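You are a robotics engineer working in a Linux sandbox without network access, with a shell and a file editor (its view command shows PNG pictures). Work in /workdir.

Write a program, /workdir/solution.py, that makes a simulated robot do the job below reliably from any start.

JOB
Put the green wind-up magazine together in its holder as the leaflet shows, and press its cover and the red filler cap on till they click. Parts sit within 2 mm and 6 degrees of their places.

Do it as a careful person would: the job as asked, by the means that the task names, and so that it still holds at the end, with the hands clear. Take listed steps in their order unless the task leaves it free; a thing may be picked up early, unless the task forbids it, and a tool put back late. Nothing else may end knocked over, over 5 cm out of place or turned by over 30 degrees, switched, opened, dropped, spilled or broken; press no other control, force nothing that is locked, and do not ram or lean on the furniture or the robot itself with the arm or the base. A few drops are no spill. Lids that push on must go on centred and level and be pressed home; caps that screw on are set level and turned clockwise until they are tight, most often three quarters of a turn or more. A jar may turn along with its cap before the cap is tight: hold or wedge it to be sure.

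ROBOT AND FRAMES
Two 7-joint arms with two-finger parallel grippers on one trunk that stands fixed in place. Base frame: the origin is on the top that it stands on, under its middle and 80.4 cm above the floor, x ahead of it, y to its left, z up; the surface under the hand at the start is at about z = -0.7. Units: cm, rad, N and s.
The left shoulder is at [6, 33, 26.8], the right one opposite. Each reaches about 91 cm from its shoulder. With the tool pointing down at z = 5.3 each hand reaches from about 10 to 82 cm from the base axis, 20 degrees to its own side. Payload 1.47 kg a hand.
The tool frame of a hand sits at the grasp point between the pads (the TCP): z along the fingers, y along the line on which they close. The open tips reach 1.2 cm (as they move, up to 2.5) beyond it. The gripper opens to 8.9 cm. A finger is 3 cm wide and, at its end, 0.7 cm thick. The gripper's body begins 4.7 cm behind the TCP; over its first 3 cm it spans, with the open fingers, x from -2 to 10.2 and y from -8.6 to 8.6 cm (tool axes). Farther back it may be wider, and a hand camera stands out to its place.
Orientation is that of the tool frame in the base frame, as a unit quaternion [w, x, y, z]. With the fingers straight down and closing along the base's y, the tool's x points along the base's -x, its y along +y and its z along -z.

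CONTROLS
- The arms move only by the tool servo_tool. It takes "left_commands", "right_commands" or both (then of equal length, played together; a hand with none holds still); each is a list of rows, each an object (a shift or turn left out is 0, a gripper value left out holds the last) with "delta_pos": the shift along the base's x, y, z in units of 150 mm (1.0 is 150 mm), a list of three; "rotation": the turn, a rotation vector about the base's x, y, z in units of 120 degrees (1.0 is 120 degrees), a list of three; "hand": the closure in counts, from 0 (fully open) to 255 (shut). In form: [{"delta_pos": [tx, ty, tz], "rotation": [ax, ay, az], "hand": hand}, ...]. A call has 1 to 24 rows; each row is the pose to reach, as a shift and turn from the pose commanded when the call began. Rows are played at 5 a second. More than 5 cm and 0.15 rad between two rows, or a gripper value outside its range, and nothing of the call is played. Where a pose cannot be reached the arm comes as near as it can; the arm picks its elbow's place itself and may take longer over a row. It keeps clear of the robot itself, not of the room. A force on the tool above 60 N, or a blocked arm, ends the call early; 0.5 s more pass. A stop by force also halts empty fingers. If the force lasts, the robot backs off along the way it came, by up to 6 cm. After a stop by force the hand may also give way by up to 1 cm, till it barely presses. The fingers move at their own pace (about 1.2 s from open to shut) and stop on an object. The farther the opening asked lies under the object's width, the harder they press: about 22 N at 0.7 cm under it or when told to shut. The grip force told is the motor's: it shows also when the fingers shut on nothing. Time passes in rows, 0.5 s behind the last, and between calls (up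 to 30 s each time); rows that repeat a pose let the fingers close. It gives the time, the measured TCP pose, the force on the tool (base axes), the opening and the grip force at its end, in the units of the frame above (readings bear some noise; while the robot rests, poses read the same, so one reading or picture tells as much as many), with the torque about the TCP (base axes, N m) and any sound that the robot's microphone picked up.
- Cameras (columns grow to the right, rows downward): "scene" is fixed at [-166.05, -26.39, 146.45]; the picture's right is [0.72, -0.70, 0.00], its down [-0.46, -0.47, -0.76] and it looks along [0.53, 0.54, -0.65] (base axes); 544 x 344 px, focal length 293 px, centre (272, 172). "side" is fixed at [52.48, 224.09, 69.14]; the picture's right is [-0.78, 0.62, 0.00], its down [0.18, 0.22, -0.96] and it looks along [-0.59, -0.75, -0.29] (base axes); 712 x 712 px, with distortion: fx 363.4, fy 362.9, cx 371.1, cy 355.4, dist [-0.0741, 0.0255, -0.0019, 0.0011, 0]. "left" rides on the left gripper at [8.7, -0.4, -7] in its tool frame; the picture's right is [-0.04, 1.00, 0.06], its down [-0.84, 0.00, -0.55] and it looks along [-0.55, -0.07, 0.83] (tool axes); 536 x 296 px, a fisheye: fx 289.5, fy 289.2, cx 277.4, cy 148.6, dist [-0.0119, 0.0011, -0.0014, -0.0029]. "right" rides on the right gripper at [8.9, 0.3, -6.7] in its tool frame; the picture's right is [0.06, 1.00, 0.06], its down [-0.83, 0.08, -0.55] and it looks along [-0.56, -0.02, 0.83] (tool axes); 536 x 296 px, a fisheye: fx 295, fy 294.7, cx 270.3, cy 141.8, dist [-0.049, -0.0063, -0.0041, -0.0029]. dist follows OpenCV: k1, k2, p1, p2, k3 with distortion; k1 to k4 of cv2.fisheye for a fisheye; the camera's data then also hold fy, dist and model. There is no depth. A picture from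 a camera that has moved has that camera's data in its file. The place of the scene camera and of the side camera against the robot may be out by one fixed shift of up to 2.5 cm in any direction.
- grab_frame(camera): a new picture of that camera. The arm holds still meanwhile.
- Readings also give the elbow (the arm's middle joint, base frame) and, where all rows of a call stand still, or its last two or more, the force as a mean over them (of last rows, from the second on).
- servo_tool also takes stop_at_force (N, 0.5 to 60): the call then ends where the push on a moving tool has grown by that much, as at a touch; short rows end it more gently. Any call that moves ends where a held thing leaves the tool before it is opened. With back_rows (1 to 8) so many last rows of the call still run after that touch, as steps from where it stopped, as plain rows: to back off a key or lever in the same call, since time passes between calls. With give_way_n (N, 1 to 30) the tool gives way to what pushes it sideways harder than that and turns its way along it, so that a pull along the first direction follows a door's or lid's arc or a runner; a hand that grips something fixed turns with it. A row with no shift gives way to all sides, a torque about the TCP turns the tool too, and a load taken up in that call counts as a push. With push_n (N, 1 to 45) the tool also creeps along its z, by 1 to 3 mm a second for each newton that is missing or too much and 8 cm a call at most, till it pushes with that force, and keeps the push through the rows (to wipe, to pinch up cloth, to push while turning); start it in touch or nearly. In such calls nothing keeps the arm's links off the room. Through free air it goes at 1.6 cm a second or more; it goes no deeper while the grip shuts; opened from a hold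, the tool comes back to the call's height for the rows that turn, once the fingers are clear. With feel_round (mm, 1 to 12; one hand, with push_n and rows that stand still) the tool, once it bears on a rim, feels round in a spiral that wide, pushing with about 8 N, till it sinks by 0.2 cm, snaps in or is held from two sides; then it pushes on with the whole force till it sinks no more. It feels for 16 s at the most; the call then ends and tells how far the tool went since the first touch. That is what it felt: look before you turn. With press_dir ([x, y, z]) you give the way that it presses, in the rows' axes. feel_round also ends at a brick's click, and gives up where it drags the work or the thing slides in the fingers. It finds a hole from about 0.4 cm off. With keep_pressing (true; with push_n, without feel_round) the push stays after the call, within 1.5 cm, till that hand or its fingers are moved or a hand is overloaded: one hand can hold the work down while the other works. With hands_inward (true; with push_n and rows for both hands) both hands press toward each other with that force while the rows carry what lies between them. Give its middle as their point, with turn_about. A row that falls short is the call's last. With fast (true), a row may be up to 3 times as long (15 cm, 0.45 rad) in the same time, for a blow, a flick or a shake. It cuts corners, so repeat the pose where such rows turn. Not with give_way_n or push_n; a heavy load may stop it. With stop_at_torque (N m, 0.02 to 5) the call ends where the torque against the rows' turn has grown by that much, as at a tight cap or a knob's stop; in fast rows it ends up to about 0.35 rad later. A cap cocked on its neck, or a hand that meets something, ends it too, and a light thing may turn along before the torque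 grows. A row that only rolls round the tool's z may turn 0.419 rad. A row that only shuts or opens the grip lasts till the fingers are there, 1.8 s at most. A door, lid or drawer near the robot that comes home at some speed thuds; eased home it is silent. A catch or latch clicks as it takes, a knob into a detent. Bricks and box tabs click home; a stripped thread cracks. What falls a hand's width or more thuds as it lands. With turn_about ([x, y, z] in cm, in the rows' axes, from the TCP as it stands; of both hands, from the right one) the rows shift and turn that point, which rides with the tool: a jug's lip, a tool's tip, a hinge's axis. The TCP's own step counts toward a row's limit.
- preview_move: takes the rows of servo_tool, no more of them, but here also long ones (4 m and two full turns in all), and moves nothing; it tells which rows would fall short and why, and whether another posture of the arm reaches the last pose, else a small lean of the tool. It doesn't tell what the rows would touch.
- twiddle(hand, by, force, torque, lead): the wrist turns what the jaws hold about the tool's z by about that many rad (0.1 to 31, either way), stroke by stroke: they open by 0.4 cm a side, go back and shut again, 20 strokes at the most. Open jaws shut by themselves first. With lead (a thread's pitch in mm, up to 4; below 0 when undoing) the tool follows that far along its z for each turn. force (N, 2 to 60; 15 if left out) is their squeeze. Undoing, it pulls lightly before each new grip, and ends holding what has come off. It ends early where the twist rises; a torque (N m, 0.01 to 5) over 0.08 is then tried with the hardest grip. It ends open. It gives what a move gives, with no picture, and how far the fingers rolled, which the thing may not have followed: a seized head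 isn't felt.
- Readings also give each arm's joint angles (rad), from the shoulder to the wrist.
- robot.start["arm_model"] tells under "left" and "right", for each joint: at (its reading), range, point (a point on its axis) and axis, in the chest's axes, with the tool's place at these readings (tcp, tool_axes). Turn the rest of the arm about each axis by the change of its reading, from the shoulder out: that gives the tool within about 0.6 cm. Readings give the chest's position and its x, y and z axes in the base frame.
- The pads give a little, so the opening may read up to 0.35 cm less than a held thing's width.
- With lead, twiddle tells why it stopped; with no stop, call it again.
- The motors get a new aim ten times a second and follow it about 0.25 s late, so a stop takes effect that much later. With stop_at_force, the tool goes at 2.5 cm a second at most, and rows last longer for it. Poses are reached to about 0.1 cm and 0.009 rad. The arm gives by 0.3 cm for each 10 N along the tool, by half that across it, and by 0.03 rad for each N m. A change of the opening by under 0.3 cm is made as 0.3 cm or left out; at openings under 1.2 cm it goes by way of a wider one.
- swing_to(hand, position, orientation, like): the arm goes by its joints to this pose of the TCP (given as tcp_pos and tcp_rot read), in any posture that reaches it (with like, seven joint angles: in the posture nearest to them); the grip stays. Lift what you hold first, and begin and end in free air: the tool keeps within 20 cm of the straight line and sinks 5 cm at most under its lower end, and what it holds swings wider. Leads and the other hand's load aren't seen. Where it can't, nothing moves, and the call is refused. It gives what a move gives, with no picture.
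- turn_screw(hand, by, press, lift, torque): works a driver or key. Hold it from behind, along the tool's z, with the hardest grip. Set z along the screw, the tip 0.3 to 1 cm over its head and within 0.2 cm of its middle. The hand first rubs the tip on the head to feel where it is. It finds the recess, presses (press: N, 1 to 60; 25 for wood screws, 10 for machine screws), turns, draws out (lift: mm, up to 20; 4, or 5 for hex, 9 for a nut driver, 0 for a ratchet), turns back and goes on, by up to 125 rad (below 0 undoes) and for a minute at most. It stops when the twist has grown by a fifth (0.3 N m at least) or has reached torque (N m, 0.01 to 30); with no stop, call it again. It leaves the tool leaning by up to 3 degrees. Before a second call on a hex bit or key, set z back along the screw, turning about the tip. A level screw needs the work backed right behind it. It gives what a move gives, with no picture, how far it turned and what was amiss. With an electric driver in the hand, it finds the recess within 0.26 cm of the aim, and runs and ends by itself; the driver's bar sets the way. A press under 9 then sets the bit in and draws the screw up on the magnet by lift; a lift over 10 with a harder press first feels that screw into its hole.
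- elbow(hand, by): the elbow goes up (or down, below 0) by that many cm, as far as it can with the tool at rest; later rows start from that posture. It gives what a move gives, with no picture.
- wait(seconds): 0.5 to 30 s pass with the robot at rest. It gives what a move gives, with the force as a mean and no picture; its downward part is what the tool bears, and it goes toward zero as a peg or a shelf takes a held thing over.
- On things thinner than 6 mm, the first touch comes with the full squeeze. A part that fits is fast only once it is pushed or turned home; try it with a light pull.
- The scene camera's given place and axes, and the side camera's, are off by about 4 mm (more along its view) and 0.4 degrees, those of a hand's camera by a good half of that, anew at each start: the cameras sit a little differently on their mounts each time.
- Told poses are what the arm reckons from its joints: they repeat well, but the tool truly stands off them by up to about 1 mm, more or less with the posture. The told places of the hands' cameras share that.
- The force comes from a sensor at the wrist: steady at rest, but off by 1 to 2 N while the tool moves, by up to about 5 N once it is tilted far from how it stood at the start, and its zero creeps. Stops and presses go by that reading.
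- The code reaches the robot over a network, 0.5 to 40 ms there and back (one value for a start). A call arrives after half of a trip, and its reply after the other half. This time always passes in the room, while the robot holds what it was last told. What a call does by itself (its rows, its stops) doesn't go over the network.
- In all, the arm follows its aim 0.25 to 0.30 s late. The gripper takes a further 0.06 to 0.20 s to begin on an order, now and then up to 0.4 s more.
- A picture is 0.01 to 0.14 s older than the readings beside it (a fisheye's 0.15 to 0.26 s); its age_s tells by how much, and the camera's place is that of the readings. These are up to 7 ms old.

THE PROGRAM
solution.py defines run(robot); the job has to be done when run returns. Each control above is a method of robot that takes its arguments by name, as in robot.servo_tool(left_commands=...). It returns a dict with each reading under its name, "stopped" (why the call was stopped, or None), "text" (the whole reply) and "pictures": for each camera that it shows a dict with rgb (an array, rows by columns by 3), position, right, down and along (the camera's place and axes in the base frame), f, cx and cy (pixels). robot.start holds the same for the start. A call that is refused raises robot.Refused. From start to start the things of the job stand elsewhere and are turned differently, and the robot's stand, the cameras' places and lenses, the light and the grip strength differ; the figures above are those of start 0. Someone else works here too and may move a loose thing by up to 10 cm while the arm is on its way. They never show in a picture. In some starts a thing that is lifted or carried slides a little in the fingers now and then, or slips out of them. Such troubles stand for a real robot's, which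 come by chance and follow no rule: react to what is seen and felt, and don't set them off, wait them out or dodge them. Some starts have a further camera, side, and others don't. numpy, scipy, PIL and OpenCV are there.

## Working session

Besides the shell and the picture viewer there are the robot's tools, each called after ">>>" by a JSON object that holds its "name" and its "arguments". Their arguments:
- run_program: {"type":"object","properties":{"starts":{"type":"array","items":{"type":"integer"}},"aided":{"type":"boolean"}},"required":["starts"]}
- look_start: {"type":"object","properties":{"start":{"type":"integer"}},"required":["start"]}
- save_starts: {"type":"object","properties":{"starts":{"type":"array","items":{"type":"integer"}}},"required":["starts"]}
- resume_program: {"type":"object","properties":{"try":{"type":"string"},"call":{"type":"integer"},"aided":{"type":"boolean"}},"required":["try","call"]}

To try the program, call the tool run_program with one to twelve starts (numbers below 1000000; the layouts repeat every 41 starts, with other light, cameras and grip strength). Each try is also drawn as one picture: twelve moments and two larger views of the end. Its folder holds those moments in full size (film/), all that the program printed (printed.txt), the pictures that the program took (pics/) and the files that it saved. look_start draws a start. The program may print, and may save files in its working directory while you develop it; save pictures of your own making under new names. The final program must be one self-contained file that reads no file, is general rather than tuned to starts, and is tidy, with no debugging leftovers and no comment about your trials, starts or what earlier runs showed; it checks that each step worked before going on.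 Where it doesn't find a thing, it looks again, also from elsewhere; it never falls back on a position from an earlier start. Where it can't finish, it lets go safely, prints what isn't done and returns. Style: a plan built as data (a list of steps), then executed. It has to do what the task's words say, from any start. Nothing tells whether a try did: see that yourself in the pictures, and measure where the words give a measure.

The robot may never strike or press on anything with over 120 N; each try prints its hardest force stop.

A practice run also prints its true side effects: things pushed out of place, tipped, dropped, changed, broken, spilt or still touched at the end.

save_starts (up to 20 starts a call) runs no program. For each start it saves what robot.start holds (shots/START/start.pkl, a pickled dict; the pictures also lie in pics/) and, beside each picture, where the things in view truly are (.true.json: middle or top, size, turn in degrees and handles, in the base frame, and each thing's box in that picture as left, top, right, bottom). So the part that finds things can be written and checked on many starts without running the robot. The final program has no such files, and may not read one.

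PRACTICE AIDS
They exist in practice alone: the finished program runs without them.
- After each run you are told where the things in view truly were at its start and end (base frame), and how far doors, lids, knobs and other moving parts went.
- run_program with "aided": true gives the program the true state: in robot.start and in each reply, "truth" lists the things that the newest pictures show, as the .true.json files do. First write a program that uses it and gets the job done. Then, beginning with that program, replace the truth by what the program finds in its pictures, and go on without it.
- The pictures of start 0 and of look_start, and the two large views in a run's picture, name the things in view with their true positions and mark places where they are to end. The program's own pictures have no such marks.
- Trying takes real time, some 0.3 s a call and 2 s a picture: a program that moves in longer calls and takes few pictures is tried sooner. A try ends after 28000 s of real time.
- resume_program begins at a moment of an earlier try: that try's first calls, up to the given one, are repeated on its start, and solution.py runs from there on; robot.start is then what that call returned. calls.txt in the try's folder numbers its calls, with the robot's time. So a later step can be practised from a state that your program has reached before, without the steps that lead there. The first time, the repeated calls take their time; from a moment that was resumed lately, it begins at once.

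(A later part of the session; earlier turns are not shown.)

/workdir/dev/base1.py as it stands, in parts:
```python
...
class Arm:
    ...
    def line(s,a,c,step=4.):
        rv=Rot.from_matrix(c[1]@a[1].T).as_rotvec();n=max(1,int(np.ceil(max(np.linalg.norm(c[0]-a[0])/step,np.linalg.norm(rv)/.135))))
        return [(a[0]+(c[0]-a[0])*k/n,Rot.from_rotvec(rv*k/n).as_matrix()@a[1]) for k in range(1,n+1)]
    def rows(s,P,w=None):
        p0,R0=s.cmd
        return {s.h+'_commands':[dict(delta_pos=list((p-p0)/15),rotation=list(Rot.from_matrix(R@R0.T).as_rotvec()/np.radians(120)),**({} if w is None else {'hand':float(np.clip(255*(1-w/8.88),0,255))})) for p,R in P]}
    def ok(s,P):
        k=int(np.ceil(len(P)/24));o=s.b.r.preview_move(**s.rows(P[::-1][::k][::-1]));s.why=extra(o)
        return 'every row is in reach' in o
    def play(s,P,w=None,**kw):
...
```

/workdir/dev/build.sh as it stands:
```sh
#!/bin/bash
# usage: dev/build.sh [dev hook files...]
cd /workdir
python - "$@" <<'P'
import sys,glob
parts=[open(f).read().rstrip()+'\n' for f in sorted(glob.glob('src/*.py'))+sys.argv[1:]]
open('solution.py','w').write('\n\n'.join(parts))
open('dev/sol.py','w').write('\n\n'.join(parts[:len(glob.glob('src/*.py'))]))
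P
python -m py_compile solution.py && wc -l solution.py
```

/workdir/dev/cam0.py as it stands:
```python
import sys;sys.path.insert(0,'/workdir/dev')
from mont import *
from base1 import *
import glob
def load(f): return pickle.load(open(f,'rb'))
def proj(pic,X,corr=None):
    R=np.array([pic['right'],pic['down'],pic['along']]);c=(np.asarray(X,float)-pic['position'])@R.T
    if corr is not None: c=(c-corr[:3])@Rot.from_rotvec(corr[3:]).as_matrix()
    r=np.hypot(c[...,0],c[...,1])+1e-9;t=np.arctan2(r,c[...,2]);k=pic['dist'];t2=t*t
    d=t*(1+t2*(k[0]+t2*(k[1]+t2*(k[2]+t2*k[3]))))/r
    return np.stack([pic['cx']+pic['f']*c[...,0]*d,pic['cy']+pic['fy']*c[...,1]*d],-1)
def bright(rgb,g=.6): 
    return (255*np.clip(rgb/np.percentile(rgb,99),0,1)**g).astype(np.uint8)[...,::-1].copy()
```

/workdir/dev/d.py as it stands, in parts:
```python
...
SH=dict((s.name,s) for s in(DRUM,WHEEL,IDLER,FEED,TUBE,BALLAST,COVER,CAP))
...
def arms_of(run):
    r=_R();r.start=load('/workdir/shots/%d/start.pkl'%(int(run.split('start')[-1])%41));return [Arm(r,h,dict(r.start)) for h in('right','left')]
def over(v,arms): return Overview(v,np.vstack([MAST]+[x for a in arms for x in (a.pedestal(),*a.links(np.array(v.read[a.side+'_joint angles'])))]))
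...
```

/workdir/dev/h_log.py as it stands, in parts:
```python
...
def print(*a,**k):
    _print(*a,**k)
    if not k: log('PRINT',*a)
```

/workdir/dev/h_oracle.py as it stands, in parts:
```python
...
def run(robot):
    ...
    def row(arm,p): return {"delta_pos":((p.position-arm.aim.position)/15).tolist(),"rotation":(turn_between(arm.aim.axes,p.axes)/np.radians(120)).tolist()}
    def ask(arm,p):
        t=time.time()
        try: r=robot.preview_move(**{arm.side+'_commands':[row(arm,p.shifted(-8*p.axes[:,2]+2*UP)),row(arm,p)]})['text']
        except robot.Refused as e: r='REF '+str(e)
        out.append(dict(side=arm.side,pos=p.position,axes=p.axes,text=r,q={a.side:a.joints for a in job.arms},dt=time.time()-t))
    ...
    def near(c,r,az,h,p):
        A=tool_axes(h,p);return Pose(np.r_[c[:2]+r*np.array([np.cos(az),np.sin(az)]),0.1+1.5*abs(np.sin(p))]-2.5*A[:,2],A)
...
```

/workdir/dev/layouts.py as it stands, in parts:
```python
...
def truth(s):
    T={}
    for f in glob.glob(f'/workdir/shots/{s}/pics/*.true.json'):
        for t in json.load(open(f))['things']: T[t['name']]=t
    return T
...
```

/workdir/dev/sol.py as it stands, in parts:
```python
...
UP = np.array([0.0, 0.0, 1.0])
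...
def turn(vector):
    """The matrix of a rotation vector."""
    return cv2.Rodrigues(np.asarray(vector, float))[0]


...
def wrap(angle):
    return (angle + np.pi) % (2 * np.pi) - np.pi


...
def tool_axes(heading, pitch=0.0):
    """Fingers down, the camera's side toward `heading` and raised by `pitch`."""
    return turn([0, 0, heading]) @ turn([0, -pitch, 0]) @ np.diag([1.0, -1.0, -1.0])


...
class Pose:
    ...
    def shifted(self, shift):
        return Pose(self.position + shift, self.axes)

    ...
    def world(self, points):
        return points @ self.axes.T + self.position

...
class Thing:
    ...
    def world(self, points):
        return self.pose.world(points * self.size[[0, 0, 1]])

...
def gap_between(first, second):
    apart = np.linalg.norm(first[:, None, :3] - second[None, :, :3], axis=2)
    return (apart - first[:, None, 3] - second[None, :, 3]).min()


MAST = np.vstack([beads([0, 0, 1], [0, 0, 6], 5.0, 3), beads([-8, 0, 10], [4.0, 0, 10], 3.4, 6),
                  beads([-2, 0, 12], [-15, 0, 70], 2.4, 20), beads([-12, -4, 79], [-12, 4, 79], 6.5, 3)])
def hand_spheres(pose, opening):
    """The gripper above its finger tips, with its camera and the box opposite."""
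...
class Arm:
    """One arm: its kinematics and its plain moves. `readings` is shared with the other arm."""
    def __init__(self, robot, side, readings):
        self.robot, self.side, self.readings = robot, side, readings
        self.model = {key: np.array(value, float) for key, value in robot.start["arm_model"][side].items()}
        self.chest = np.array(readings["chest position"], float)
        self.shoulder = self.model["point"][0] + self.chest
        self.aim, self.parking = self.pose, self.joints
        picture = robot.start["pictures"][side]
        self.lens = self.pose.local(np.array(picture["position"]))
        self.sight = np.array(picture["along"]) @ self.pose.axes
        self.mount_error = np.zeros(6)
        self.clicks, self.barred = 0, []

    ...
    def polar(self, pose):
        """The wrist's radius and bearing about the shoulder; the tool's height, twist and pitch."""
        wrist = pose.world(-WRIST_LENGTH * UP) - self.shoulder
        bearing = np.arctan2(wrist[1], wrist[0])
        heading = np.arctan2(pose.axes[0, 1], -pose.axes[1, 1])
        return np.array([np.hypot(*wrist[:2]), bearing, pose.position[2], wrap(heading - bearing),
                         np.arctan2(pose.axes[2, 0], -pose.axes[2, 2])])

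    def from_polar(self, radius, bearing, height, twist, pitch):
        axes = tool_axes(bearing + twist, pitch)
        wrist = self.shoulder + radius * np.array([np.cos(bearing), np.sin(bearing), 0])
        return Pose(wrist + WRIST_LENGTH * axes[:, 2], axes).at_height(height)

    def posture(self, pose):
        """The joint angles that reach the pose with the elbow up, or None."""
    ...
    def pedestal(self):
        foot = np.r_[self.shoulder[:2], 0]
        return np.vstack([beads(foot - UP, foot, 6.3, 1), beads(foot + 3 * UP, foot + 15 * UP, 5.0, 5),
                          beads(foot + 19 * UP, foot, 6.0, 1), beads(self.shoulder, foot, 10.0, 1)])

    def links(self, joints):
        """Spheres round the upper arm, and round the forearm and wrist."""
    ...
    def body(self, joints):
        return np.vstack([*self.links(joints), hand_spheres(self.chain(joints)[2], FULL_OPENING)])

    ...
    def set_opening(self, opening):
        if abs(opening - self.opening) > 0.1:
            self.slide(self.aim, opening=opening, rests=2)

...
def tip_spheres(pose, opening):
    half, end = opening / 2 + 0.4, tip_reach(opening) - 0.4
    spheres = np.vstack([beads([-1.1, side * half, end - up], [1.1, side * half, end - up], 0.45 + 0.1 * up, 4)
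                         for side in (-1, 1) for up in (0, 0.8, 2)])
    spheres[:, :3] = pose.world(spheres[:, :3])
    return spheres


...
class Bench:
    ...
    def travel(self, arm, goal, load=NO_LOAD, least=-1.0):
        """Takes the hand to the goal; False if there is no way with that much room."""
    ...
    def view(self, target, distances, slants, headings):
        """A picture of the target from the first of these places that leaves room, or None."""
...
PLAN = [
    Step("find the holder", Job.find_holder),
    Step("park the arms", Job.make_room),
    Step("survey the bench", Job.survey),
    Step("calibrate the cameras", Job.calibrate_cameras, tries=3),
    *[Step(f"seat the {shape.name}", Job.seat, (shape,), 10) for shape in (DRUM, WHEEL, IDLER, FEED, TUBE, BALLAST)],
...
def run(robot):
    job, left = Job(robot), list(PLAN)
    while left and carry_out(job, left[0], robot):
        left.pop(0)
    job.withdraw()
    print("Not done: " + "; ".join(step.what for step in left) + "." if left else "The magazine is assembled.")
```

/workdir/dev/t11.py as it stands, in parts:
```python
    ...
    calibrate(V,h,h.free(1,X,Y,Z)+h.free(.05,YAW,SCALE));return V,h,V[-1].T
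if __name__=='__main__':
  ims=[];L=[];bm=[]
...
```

>>> {"name": "run_program", "arguments": {"starts": [6,22], "aided": true}}

```text
start 6: the program ran to its end; ended at 40 s after 380 calls; force stops 0; side effects: none; picture: runs/014_start6/film.png
truly, at the start (base frame, cm): winding wheel middle [19.4, 3.3, 0.2], turned 172.0 degrees; spring drum middle [15.9, 18.6, 0.2], turned -19.0 degrees; idler gear middle [36.7, 25.1, 0.2], turned -136.0 degrees; feed gear middle [13.7, -0.1, 0.2], turned -107.0 degrees; orange feed tube middle [33.1, 34.6, 0.2], turned 28.0 degrees; ballast weight middle [47.5, -11.2, 0.2], turned -139.0 degrees; green magazine cover middle [45.0, 4.6, 0.1], turned 166.0 degrees; red filler cap middle [14.6, 28.6, 0.1], turned 61.0 degrees; magazine leaflet middle [65.4, 4.7, 12.7], turned -93.0 degrees; green magazine shell middle [30.2, 7.4, 1.3], turned -93.0 degrees; pen pot middle [30.8, -24.7, 4.3], turned 40.0 degrees; yellow pellet bottle middle [63.2, 43.0, 6.3], turned 37.0 degrees; wooden roof middle [23.6, 51.8, 1.3], turned -9.0 degrees; target rail middle [23.8, 67.7, 0.0], turned -7.0 degrees
truly, at the end (base frame, cm): winding wheel middle [19.4, 3.3, 0.2], turned 172.0 degrees; spring drum middle [15.9, 18.6, 0.2], turned -19.0 degrees; idler gear middle [36.7, 25.1, 0.2], turned -136.0 degrees; feed gear middle [13.7, -0.1, 0.2], turned -107.0 degrees; orange feed tube middle [33.1, 34.6, 0.2], turned 28.0 degrees; ballast weight middle [47.5, -11.2, 0.2], turned -139.0 degrees; green magazine cover middle [45.0, 4.6, 0.1], turned 166.0 degrees; red filler cap middle [14.6, 28.6, 0.1], turned 61.0 degrees; green magazine shell middle [30.2, 7.4, 1.3], turned -93.0 degrees; wooden roof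 middle [23.6, 51.8, 1.3], turned -9.0 degrees
own True
left True [ 6.980e-01 -6.560e-01  5.000e-03  2.695e+00  0.000e+00  1.103e+00
 -2.000e-03]
left True [ 0.307 -0.541 -0.005  2.615  0.25   1.508 -2.667]
left True [ 1.079 -0.548  0.016  2.62  -0.248  1.504  2.658]

start 22: the program ran to its end; ended at 46 s after 379 calls; force stops 0; side effects: none; picture: runs/014_start22/film.png
truly, at the start (base frame, cm): winding wheel middle [12.8, 25.6, 0.4], turned -62.0 degrees; spring drum middle [15.9, 2.7, 0.4], turned 38.0 degrees; idler gear middle [28.0, -11.9, 0.4], turned -138.0 degrees; feed gear middle [28.5, -19.3, 0.4], turned -95.0 degrees; orange feed tube middle [30.5, 27.8, 0.4], turned -40.0 degrees; ballast weight middle [45.9, 7.5, 0.4], turned -61.0 degrees; green magazine cover middle [36.4, 7.9, 0.3], turned -96.0 degrees; red filler cap middle [17.4, -8.4, 0.3], turned -174.0 degrees; magazine leaflet middle [64.5, 1.8, 12.7], turned -87.0 degrees; green magazine shell middle [27.0, 3.0, 1.4], turned -86.0 degrees; wooden roof middle [13.5, 47.9, 1.5], turned 6.0 degrees; target rail middle [15.1, 64.0, 0.2], turned 16.0 degrees
truly, at the end (base frame, cm): winding wheel middle [12.8, 25.6, 0.4], turned -62.0 degrees; spring drum middle [15.9, 2.7, 0.4], turned 38.0 degrees; idler gear middle [28.0, -11.9, 0.4], turned -138.0 degrees; feed gear middle [28.5, -19.3, 0.4], turned -95.0 degrees; orange feed tube middle [30.5, 27.8, 0.4], turned -40.0 degrees; ballast weight middle [45.9, 7.5, 0.4], turned -61.0 degrees; green magazine cover middle [36.4, 7.9, 0.3], turned -96.0 degrees; red filler cap middle [17.4, -8.4, 0.3], turned -174.0 degrees; green magazine shell middle [27.0, 3.0, 1.4], turned -86.0 degrees; wooden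 roof middle [13.5, 47.9, 1.5], turned 6.0 degrees; magazine leaflet middle [64.5, 1.8, 12.7], turned -87.0 degrees
own False
right True [ 1.168  0.119  0.038  1.923 -0.003  1.101  1.911]
right True [ 0.897  0.031  0.169  2.093  0.468  0.934 -1.499]
```

```bash
cd /workdir/dev && cat > t15.py <<'E'
from d import *
import re,collections
def getdata(run):
    M,out=load(f'/workdir/runs/{run}/oracle.p')
    r=_R0();r.start=load('/workdir/shots/%d/start.pkl'%(int(run.split('start')[-1])%41));r.start['arm_model']=M
    A={h:Arm(r,h,dict(r.start)) for h in('right','left')}
    for o in out:
        t=o['text'];o['ok']='every row is in reach' in t;o['other']='another posture' in t or 'other posture' in t and 'no clear' not in t
        o['p']=Pose(o['pos'],o['axes']);m=re.search(r'\(row \d: ([^;]*);',t);o['why']=m and m.group(1)
    return A,out
class _R0: pass
if __name__=='__main__':
  for run in('014_start6','014_start22'):
    A,out=getdata(run)
    print(run,np.mean([o['dt'] for o in out]))
    for k,n in collections.Counter(re.sub(r'-?[\d.]+','N',o['text'])[:260] for o in out).most_common(14): print(n,k)
E
python t15.py
```

```text
014_start6 0.12364397976133558
224 every row is in reach
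81 left hand would fall short: row N (row N: the arm would meet the robot's body; short by N cm and N rad; no clear posture reaches the last pose from here)
17 left hand would fall short: row N (row N: the arm would meet the robot's body; short by N cm and N rad; no clear posture reaches the last pose from here; it does with the tool turned by [N, N, N] rad about the base axes)
17 left hand would fall short: row N, N (row N: the arm would meet the robot's body; short by N cm and N rad; no clear posture reaches the last pose from here)
12 left hand would fall short: row N (row N: the arm would meet the robot's body; short by N cm and N rad; another posture of the arm reaches the last pose)
7 left hand would fall short: row N, N (row N: the arm would meet the robot's body; short by N cm and N rad; another posture of the arm reaches the last pose)
1 left hand would fall short: row N (row N: joint N at its end (N is at the shoulder); short by N cm and N rad; no clear posture reaches the last pose from here)
1 left hand would fall short: row N, N (row N: the arm would meet the robot's body; short by N cm and N rad; no clear posture reaches the last pose from here; it does with the tool turned by [N, N, N] rad about the base axes)
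014_start22 0.19000355535083346
126 every row is in reach
70 right hand would fall short: row N, N (row N: the arm would meet the other arm; short by N cm and N rad; no clear posture reaches the last pose from here)
53 right hand would fall short: row N, N (row N: the arm would meet the other arm; short by N cm and N rad; no clear posture reaches the last pose from here; it does with the tool turned by [N, N, N] rad about the base axes)
17 right hand would fall short: row N (row N: the arm would meet the robot's body; short by N cm and N rad; no clear posture reaches the last pose from here)
15 right hand would fall short: row N, N (row N: the arm would meet the robot's body; short by N cm and N rad; another posture of the arm reaches the last pose)
14 right hand would fall short: row N, N (row N: the arm is stretched; short by N cm and N rad; no clear posture reaches the last pose from here; it does with the tool turned by [N, N, N] rad about the base axes)
12 right hand would fall short: row N, N (row N: the arm is stretched; short by N cm and N rad; no clear posture reaches the last pose from here)
10 right hand would fall short: row N, N (row N: the arm would meet the other arm; short by N cm and N rad; another posture of the arm reaches the last pose)
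10 right hand would fall short: row N (row N: the arm would meet the robot's body; short by N cm and N rad; no clear posture reaches the last pose from here; it does with the tool turned by [N, N, N] rad about the base axes)
9 right hand would fall short: row N (row N: the arm would meet the other arm; short by N cm and N rad; no clear posture reaches the last pose from here; it does with the tool turned by [N, N, N] rad about the base axes)
5 right hand would fall short: row N (row N: the arm would meet the robot's body; short by N cm and N rad; another posture of the arm reaches the last pose)
5 right hand would fall short: row N, N (row N: the arm would meet the robot's body; short by N cm and N rad; no clear posture reaches the last pose from here)
5 right hand would fall short: row N, N (row N: the arm would meet the robot's body; short by N cm and N rad; no clear posture reaches the last pose from here; it does with the tool turned by [N, N, N] rad about the base axes)
3 right hand would fall short: row N, N (row N: the arm is stretched; short by N cm and N rad; another posture of the arm reaches the last pose)
```

```bash
cd /workdir/dev && cat > t16.py <<'E'
from t15 import *
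import matplotlib;matplotlib.use('Agg');import matplotlib.pyplot as plt
fig,ax=plt.subplots(2,3,figsize=(14,8))
for k,run in enumerate(('014_start6','014_start22')):
    A,out=getdata(run);L=A['left'];rows=[]
    for o in out:
        a=A[o['side']];p=o['p'];tip=p.world(2.5*UP);d=tip-L.shoulder;r=np.hypot(*d[:2]);az=np.arctan2(d[1],d[0])
        pitch=a.polar(p)[4];h=np.arctan2(p.axes[0,1],-p.axes[1,1]);off=wrap(h-az+np.pi*(pitch>0))
        q=a.posture(p);ped=L.pedestal()
        gh=gap_between(hand_spheres(p,4),ped);gl=gap_between(a.links(q)[1][4:],ped) if q is not None else -9
        col='g' if o['ok'] else 'c' if o['other'] else 'k' if 'stretched' in o['why'] else 'r' if 'body' in o['why'] else 'm'
        rows.append((r,pitch,off,gh,gl,col))
    R=np.array([x[:5] for x in rows]);C=[x[5] for x in rows]
    ax[k,0].scatter(R[:,0],R[:,1],c=C,s=4+40*abs(R[:,2]));ax[k,0].set_xlabel('r');ax[k,0].set_ylabel('pitch (size=|off|)')
    ax[k,1].scatter(R[:,3],R[:,4],c=C,s=np.where(R[:,1]>0,30,8));ax[k,1].set_xlabel('hand gap');ax[k,1].set_ylabel('link gap');ax[k,1].grid()
    ax[k,2].scatter(R[:,2],R[:,1],c=C,s=(15-R[:,0])**2);ax[k,2].set_xlabel('off (size=near)')
plt.tight_layout();plt.savefig('a.png',dpi=90)
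E
python t16.py
```

```text
Traceback (most recent call last):
  File "/workdir/dev/t16.py", line 2, in <module>
    import matplotlib;matplotlib.use('Agg');import matplotlib.pyplot as plt
    ^^^^^^^^^^^^^^^^^
ModuleNotFoundError: No module named 'matplotlib'
```

View /workdir/dev/a.png

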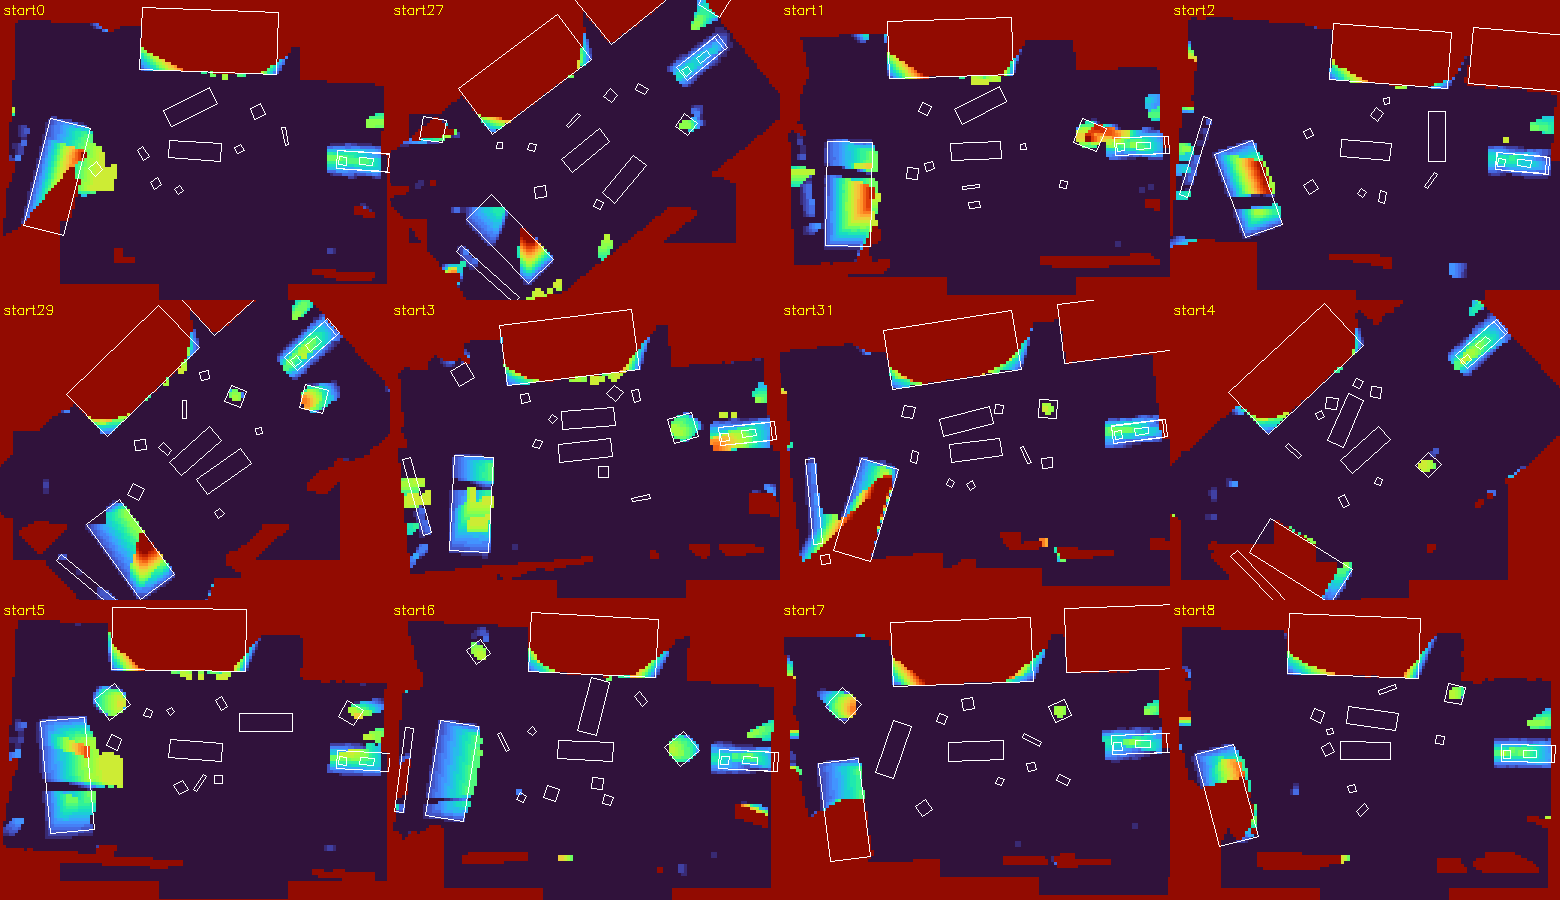

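```bash
cd /workdir/dev && cat >> d.py <<'E'
def scatter(x,y,c,s,lab=''):
    im=np.full((330,420,3),255,np.uint8);x,y=np.array(x),np.array(y);P=lambda a,b:(int(30+380*(a-x.min())/np.ptp(x)),int(305-295*(b-y.min())/np.ptp(y)))
    for v,ax in((x,0),(y,1)):
        st=[k for k in(.05,.1,.2,.5,1,2,5,10,20) if np.ptp(v)/k<13][0]
        for t in np.arange(np.ceil(v.min()/st)*st,v.max(),st):
            a,b=(P(t,y.min()),P(t,y.max())) if ax==0 else (P(x.min(),t),P(x.max(),t));cv2.line(im,a,b,(220,)*3);cv2.putText(im,'%g'%round(t,2),(a[0]-8,a[1]+14) if ax==0 else (2,a[1]),0,.33,(0,0,0))
    K=dict(g=(0,170,0),c=(255,200,0),k=(0,0,0),r=(0,0,255),m=(255,0,255))
    for a,b,k,r in zip(x,y,c,np.broadcast_to(s,len(x))): cv2.circle(im,P(a,b),int(r),K[k],-1,cv2.LINE_AA)
    cv2.putText(im,lab,(120,328),0,.38,(0,0,0));return im
E
python - <<'E'
s=open('t16.py').read()
s=s.replace("import matplotlib;matplotlib.use('Agg');import matplotlib.pyplot as plt\nfig,ax=plt.subplots(2,3,figsize=(14,8))","I=[]")
s=s[:s.index("    ax[k,0]")]+"""    I.append(np.hstack([scatter(R[:,0],R[:,1],C,2+2*abs(R[:,2]),'r / pitch (size off)'),scatter(R[:,3],R[:,4],C,np.where(R[:,1]>0,4,2),'hand gap / link gap'),scatter(R[:,2],R[:,1],C,(17-R[:,0])/2,'off / pitch (size near)')]))
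cv2.imwrite('a.png',np.vstack(I))
"""
open('t16.py','w').write(s)
E
python t16.py
```

```text
(no output)
```

View /workdir/dev/a.png

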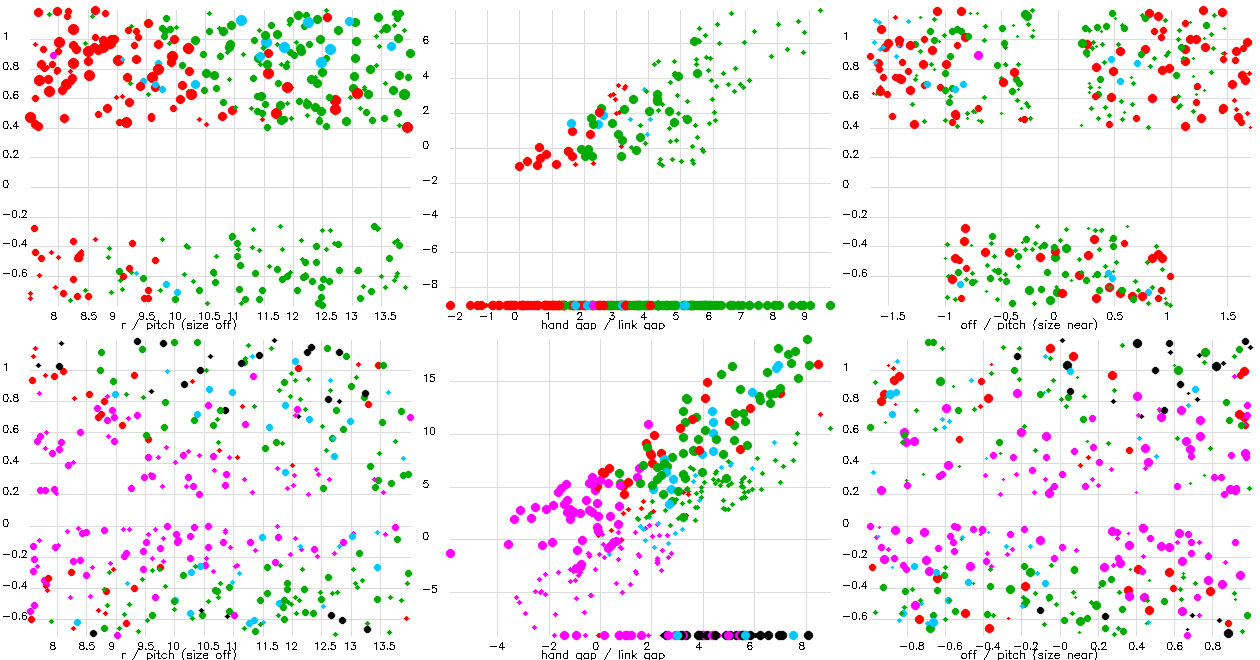

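```bash
cd /workdir/dev && cat > t17.py <<'E'
from t15 import *
I=[]
for k,run in enumerate(('014_start6','014_start22')):
    A,out=getdata(run);L=A['left'];rows=[];C=[]
    for o in out:
        if o['why'] and 'stretched' in o['why']: continue
        a=A[o['side']];p=o['p'];q=a.posture(p);ped=L.pedestal()
        if q is None and k: continue
        gt=gap_between(tip_spheres(p,4),ped);gh=gap_between(hand_spheres(p,4),ped)
        gl=gap_between(a.links(q)[1][4:],ped) if q is not None else -2
        gm=gap_between(np.vstack([*a.links(q),hand_spheres(p,4)]),MAST) if q is not None else 9
        go=gap_between(np.vstack([*a.links(q),hand_spheres(p,4)]),L.body(o['q']['left'])) if k else 9
        rows.append((gt,gh,gl,gm,go,a.polar(p)[4]));C.append('g' if o['ok'] else 'c' if o['other'] else 'r' if 'body' in o['why'] else 'm')
    R=np.array(rows);C=np.array(C);S=np.where(R[:,5]>0,4,2);m=R[:,3]>3
    I.append(np.hstack([scatter(R[m,0],R[m,1],C[m],S[m],'tip / hand'),scatter(R[m,1],R[m,2],C[m],S[m],'hand / link'),scatter(R[:,3].clip(-5,12),R[:,:2].min(1),C,S,'mast / min(tip,hand)')]))
cv2.imwrite('a.png',np.vstack(I))
E
python t17.py; cat > t18.py <<'E'
from d import *
from layouts import truth
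I=[]
for s in (37,33,6,22,7,32,11,31):
    T=truth(s);im=np.full((330,330,3),255,np.uint8);P=lambda x,y:(int(165-(y-33)*5),int(250-x*5))
    for n,t in T.items():
        if 'centre' not in t: continue
        Q=turn(np.radians(t['yaw'])*UP)[:2,:2];cv2.polylines(im,[np.array([P(*(t['centre'][:2]+Q@(np.array(k)*t['size'][:2])/2)) for k in((1,1),(1,-1),(-1,-1),(-1,1))])],True,(0,0,255) if n in SH else (0,0,0));cv2.putText(im,n.split()[0 if 'gear' in n else -1]+('' if n in SH else '%.0f'%t['size'][2]),P(*t['centre'][:2]),0,.35,(0,0,0))
    cv2.circle(im,P(6,33),32,(150,)*3,2);cv2.circle(im,P(0,0),22,(150,)*3,2);cv2.putText(im,str(s),(5,20),0,.7,(0,0,0),2);cv2.rectangle(im,(0,0),(329,329),0);I.append(im)
cv2.imwrite('b.png',np.vstack([np.hstack(I[:4]),np.hstack(I[4:])]))
E
python t18.py
```

```text
(no output)
```

View /workdir/dev/a.png

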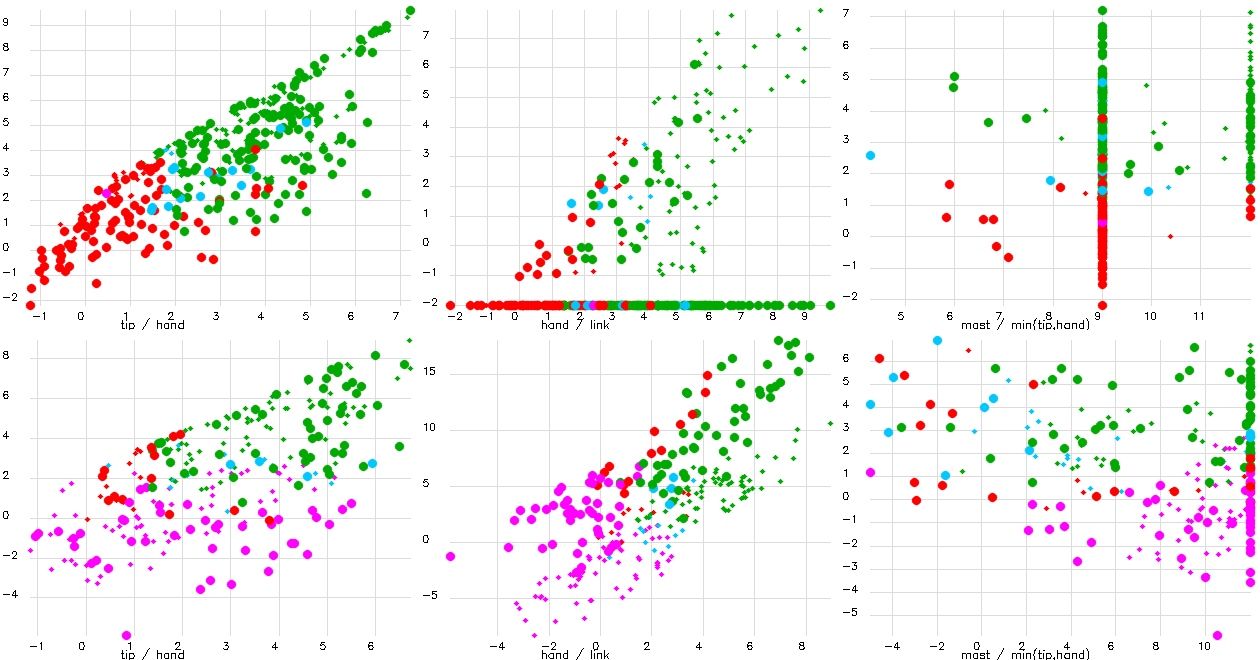

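View /workdir/dev/b.png

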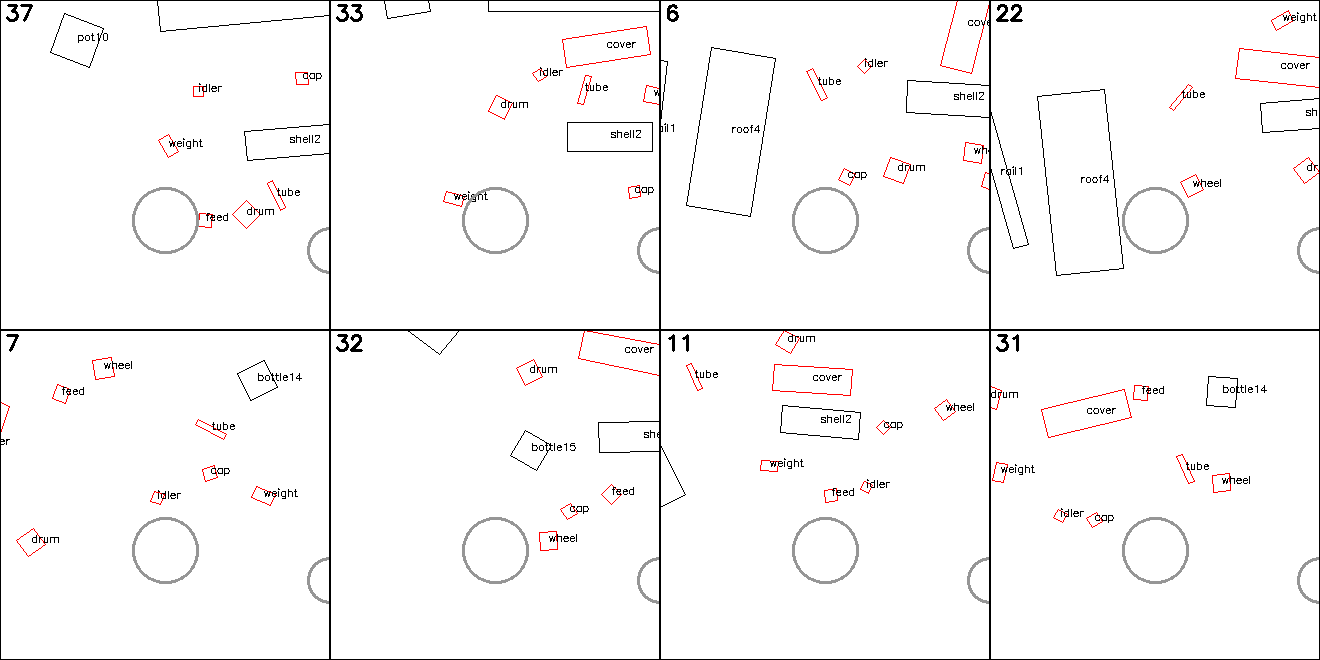

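```bash
cd /workdir; for r in runs/01[23]_*; do echo $r $(awk '/===== lay the cover/,/===== press the cover/' $r/log.txt | grep 'seat off\|lower insert' | dev/lg | sed 's/(0.*s)//'); done; grep -B14 -A8 -m1 "no way to carry" runs/013_start7/log.txt | dev/lg | cut -c1-140 | grep -v 'pic '; echo; grep -B4 -A3 -m1 "no way to carry" runs/013_start0/log.txt | dev/lg | cut -c1-140; echo; awk '/===== seat the ballast/,0' runs/013_start33/log.txt | dev/lg | cut -c1-140 | grep -v 'swing\|servo' | head -24
```

```text
runs/012_start1 lower insert 0.01 xy [-0.008 0.017]
runs/012_start5 lower insert 0.47 xy [0.008 0.034] lower insert 0.84 xy [-0.055 -0.043]
runs/013_start0 lower insert -0.04 xy [0.027 0.041] measure seat off [-0.021 -0.054 0.203] yaw -0.001
runs/013_start27 lower insert -0.02 xy [-0.006 -0.02 ] measure seat off [-0.063 -0.031 0.174] yaw -0.005
runs/013_start33
runs/013_start4 lower insert -0.04 xy [ 0.014 -0.005] measure seat off [-0.02 -0.036 0.221] yaw 0.003
runs/013_start6 lower insert 0.41 xy [ 0.028 -0.014] measure seat off [0.363 0.051 0.444] yaw 0.013 lower insert -0.06 xy [ 0.004 -0.012] measure seat off [-0.02 0. 0.161] yaw 0.003
runs/013_start7
 #92 t183.3 swing l [3.79, 51.48, 12.43] F [0.0, -0.3, -0.1] w 4.96 0.0 
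support pick spring drum 0.54 true 0.02,-0.02,-0.14 (0.0s)
 #95 t185.7 servo l [3.83, 51.34, 6.46] F [-0.1, -0.2, 0.1] w 4.96 0.1 
support pick spring drum 0.65 true 0.02,-0.03,-0.13 (0.0s)
 #98 t187.7 servo l [3.87, 51.41, 5.43] F [-0.1, -0.4, 0.0] w 4.96 0.1 
 #99 t191.2 servo l [3.87, 51.41, 3.39] F [0.0, -0.7, -0.2] w 4.96 0.0  
lower pick -0.02 xy [ 0.024 -0.007] (0.0s)
 #100 t192.8 servo l [3.86, 51.39, 3.42] F [0.3, -0.3, -0.4] w 3.51 20.1 
measure_grip [0.005 0.001 0.011] w -0.06 (0.0s)
 #103 t195.5 servo l [3.9, 51.41, 7.67] F [0.2, -0.6, -0.3] w 3.51 20.2 
REFUSED swing_to it found no way there; nothing moved
PRINT Trying to seat the spring drum: there is no way to carry the spring drum.
REFUSED swing_to it found no way there; nothing moved
 #104 preview {'every row is in reach': ''}
 #105 t198.9 servo l [12.01, 49.67, 7.64] F [-0.2, -0.7, -0.2] w 3.51 20.0 
 #106 t204.0 servo l [12.02, 49.78, 3.37] F [-0.3, -0.3, 0.5] w 3.51 20.0  {'stopped': "stopped in row 22 FORCE, 'stopped in row 22 (left ha
lower put_down -0.06 xy [0.019 0.046] (0.0s)
 #107 t205.3 servo l [12.02, 49.78, 3.37] F [-0.2, -0.6, -0.3] w 4.14 0.2 
 #108 t207.0 servo l [12.0, 49.73, 7.65] F [0.0, -0.4, -0.1] w 4.14 0.1 
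 #109 t208.1 servo l [12.02, 49.68, 10.74] F [-0.1, -0.5, 0.0] w 4.14 0.1 

 #264 t405.9 servo l [17.33, 21.52, 7.19] F [-0.2, 0.3, -0.6] w 2.04 21.9 
 #265 t407.1 swing l [17.33, 21.43, 12.17] F [-0.2, 0.2, -0.7] w 2.04 21.7 
 #266 t408.9 swing l [36.08, -4.77, 12.13] F [0.2, 0.5, -0.2] w 1.95 22.0 
REFUSED swing_to it found no way there; nothing moved
PRINT Trying to seat the feed gear: there is no way to carry the feed gear.
 #267 t410.9 swing l [36.91, -4.46, 7.18] F [0.2, 0.2, 0.1] w 1.95 22.0 
 #268 t415.7 servo l [36.94, -4.53, 3.36] F [0.2, 0.4, 0.5] w 1.95 21.6  {'stopped': "stopped in row 21 FORCE, 'stopped in row 21 (left hand
lower put_down 0.23 xy [ 0.027 -0.082] (0.0s)

===== seat the ballast weight #321
 #328 pic 061_weight
find_part ballast weight [] NONE (0.3s)
 #331 pic 062_weight
find_part ballast weight [0.14 0.06] true -1.00,-0.74,-0.09 yaw -88 (0.6s)
PRINT Trying to seat the ballast weight: no hand has room to take the ballast weight.
 #334 pic 063_weight
find_part ballast weight [] NONE (0.3s)
 #337 pic 064_weight
find_part ballast weight [0.64 0.07] true -0.15,-0.18,-0.09 yaw 3 (0.6s)
PRINT Trying to seat the ballast weight: no hand has room to take the ballast weight.
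 #340 pic 065_weight
find_part ballast weight [] NONE (0.3s)
 #343 pic 066_weight
find_part ballast weight [0.14 0.05] true -0.97,-0.80,-0.09 yaw -88 (0.6s)
PRINT Trying to seat the ballast weight: no hand has room to take the ballast weight.
 #346 pic 067_weight
find_part ballast weight [] NONE (0.3s)
 #349 pic 068_weight
find_part ballast weight [0.61 0.07] true -0.03,-0.10,-0.09 yaw 3 (0.6s)
PRINT Trying to seat the ballast weight: no hand has room to take the ballast weight.
 #352 pic 069_weight
find_part ballast weight [] NONE (0.3s)
 #355 pic 070_weight
```

```bash
cd /workdir
python - <<'E'
s=open('dev/h_oracle.py').read()
s=s[:s.index("    def ask(")]+'''    def near(r,az,h,p):
        A=tool_axes(h,p);return Pose(np.r_[L.shoulder[:2]+r*np.array([np.cos(az),np.sin(az)]),job.level+.3+1.5*abs(np.sin(p))]-2.5*A[:,2],A)
    def limit(arm,az,h,p,c=None):
        lo,hi,why=6.,13.,''
        for k in range(6):
            r=(lo+hi)/2;P=near(r,az,h,p)
            t=robot.preview_move(**{arm.side+'_commands':[row(arm,P.shifted(-8*P.axes[:,2]+2*UP)),row(arm,P)]})['text']
            if 'every row' in t: hi=r
            else: lo=r;why=t.split(': ')[2].split(';')[0][-9:]
        return '%.1f%s'%(hi,why[-4:])
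    for arm,start,cases in((R,Pose(np.array([14,12,24.]),tool_axes(-1.2)),[(-1.57,-1.57,-.35),(-1.57,-1.57,-.5),(-1.57,-1.3,-.5),(-1.57,-1.57,-.65)]),
            (R,Pose(np.array([14,12,24.]),tool_axes(1.8,.4)),[(-1.57,1.57,.75),(-1.57,1.85,.75),(-1.57,1.57,.95)]),
            (L,L.from_polar(26,-.8,22,0,-.4),[(-.8,-.8,-.5),(-.8,-.8,-.65),(-1.57,-1.57,-.5),(-1.57,-1.3,-.5),(0,0,-.5)])):
        arm.barred=[];print(arm.side,job.travel(arm,start),cases)
        for w in(2,4,6.5,8.8):
            arm.set_opening(w);print(w,[limit(arm,*c) for c in cases])
'''
open('dev/h_oracle2.py','w').write(s)
E
dev/build.sh dev/h_oracle2.py
```

```text
1567 solution.py
```

>>> {"name": "run_program", "arguments": {"starts": [37], "aided": true}}

```text
start 37: the program ran to its end; ended at 64 s after 322 calls; force stops 0; side effects: none; picture: runs/015_start37/film.png
truly, at the start (base frame, cm): winding wheel middle [21.2, -6.1, 0.3], turned -107.0 degrees; spring drum middle [7.1, 16.7, 0.3], turned 43.0 degrees; idler gear middle [31.7, 26.3, 0.3], turned -176.0 degrees; feed gear middle [5.9, 24.9, 0.3], turned -94.0 degrees; orange feed tube middle [10.9, 10.7, 0.3], turned 26.0 degrees; ballast weight middle [20.8, 32.3, 0.3], turned -150.0 degrees; green magazine cover middle [32.3, -9.6, 0.2], turned -95.0 degrees; red filler cap middle [34.3, 5.6, 0.2], turned -176.0 degrees; magazine leaflet middle [56.6, 11.4, 14.3], turned -85.0 degrees; pen pot middle [41.9, 50.6, 4.5], turned 160.0 degrees; green magazine shell middle [21.5, 8.1, 1.3], turned -85.0 degrees; yellow pellet bottle middle [58.8, 50.4, 6.5], turned -138.0 degrees; brass thumb nut middle [25.4, -39.1, 4.6], turned -85.0 degrees
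truly, at the end (base frame, cm): winding wheel middle [21.2, -6.1, 0.3], turned -107.0 degrees; spring drum middle [7.1, 16.7, 0.3], turned 43.0 degrees; idler gear middle [31.7, 26.3, 0.3], turned -176.0 degrees; orange feed tube middle [10.9, 10.7, 0.3], turned 26.0 degrees; ballast weight middle [20.8, 32.3, 0.3], turned -150.0 degrees; green magazine cover middle [32.3, -9.6, 0.2], turned -95.0 degrees; red filler cap middle [34.3, 5.6, 0.2], turned -176.0 degrees; green magazine shell middle [21.5, 8.1, 1.3], turned -85.0 degrees; wooden roof middle [4.9, 49.9, 1.4], turned 21.0 degrees; magazine leaflet middle [56.6, 11.4, 14.3], turned -85.0 degrees; pen pot middle [41.9, 50.6, 4.5], turned 160.0 degrees
right True [(-1.57, -1.57, -0.35), (-1.57, -1.57, -0.5), (-1.57, -1.3, -0.5), (-1.57, -1.57, -0.65)]
2 ['8.1body', '7.2body', '7.5body', '13.0body']
4 ['8.1body', '7.3body', '7.8body', '13.0body']
6.5 ['8.1body', '7.2body', '7.8body', '13.0body']
8.8 ['8.1body', '7.0body', '7.6body', '13.0body']
right True [(-1.57, 1.57, 0.75), (-1.57, 1.85, 0.75), (-1.57, 1.57, 0.95)]
2 ['10.9body', '7.3body', '9.3body']
4 ['10.9body', '7.4body', '9.3body']
6.5 ['10.9body', '7.4body', '9.3body']
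8.8 ['10.9body', '7.3body', '9.3body']
left True [(-0.8, -0.8, -0.5), (-0.8, -0.8, -0.65), (-1.57, -1.57, -0.5), (-1.57, -1.3, -0.5), (0, 0, -0.5)]
2 ['8.4body', '8.1body', '7.3body', '7.6body', '8.7body']
4 ['8.3body', '8.0body', '7.3body', '7.8body', '8.5body']
6.5 ['8.0body', '7.8body', '7.3body', '7.9body', '8.0body']
8.8 ['7.4body', '7.1body', '7.0body', '7.8body', '7.1body']
```

```bash
cd /workdir && cd dev && python - <<'E'
from d import *
from layouts import truth
P=[];O=[]
for s in range(41):
    T=truth(s);sh=T.get('green magazine shell')
    if not sh: continue
    Q=turn(np.radians(sh['yaw'])*UP);Q=Q*np.sign(Q[0,1])
    for n,t in T.items():
        if 'centre' not in t: continue
        p=((np.array(t['centre'])-sh['centre'])@Q)[:2]
        if n in SH: P.append(p)
        elif max(t['size'])<5: O.append((n,s,p.round()))
P=np.array(P);print(len(P),np.percentile(P,[0,1,5,50,95,99,100],axis=0).T,np.percentile(np.hypot(*P.T),[50,95,99,100]))
print([o for o in O if abs(o[2][0])<48][:20])
E
```

```text
287 [[-33.09 -32.23 -26.3   -2.33  23.59  28.92  31.24]
 [-24.33 -19.86 -16.72   4.18  18.11  20.44  21.22]] [18.04 30.6  33.59 35.13]
[('brass thumb nut', 8, array([47., -0.])), ('brass thumb nut', 11, array([46., -0.])), ('brass thumb nut', 12, array([47., -0.])), ('brass thumb nut', 13, array([47., -1.])), ('brass thumb nut', 18, array([44., -0.])), ('brass thumb nut', 19, array([45., -0.])), ('brass thumb nut', 20, array([45., -1.])), ('brass thumb nut', 28, array([46., -1.])), ('brass thumb nut', 37, array([47., -0.]))]
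```

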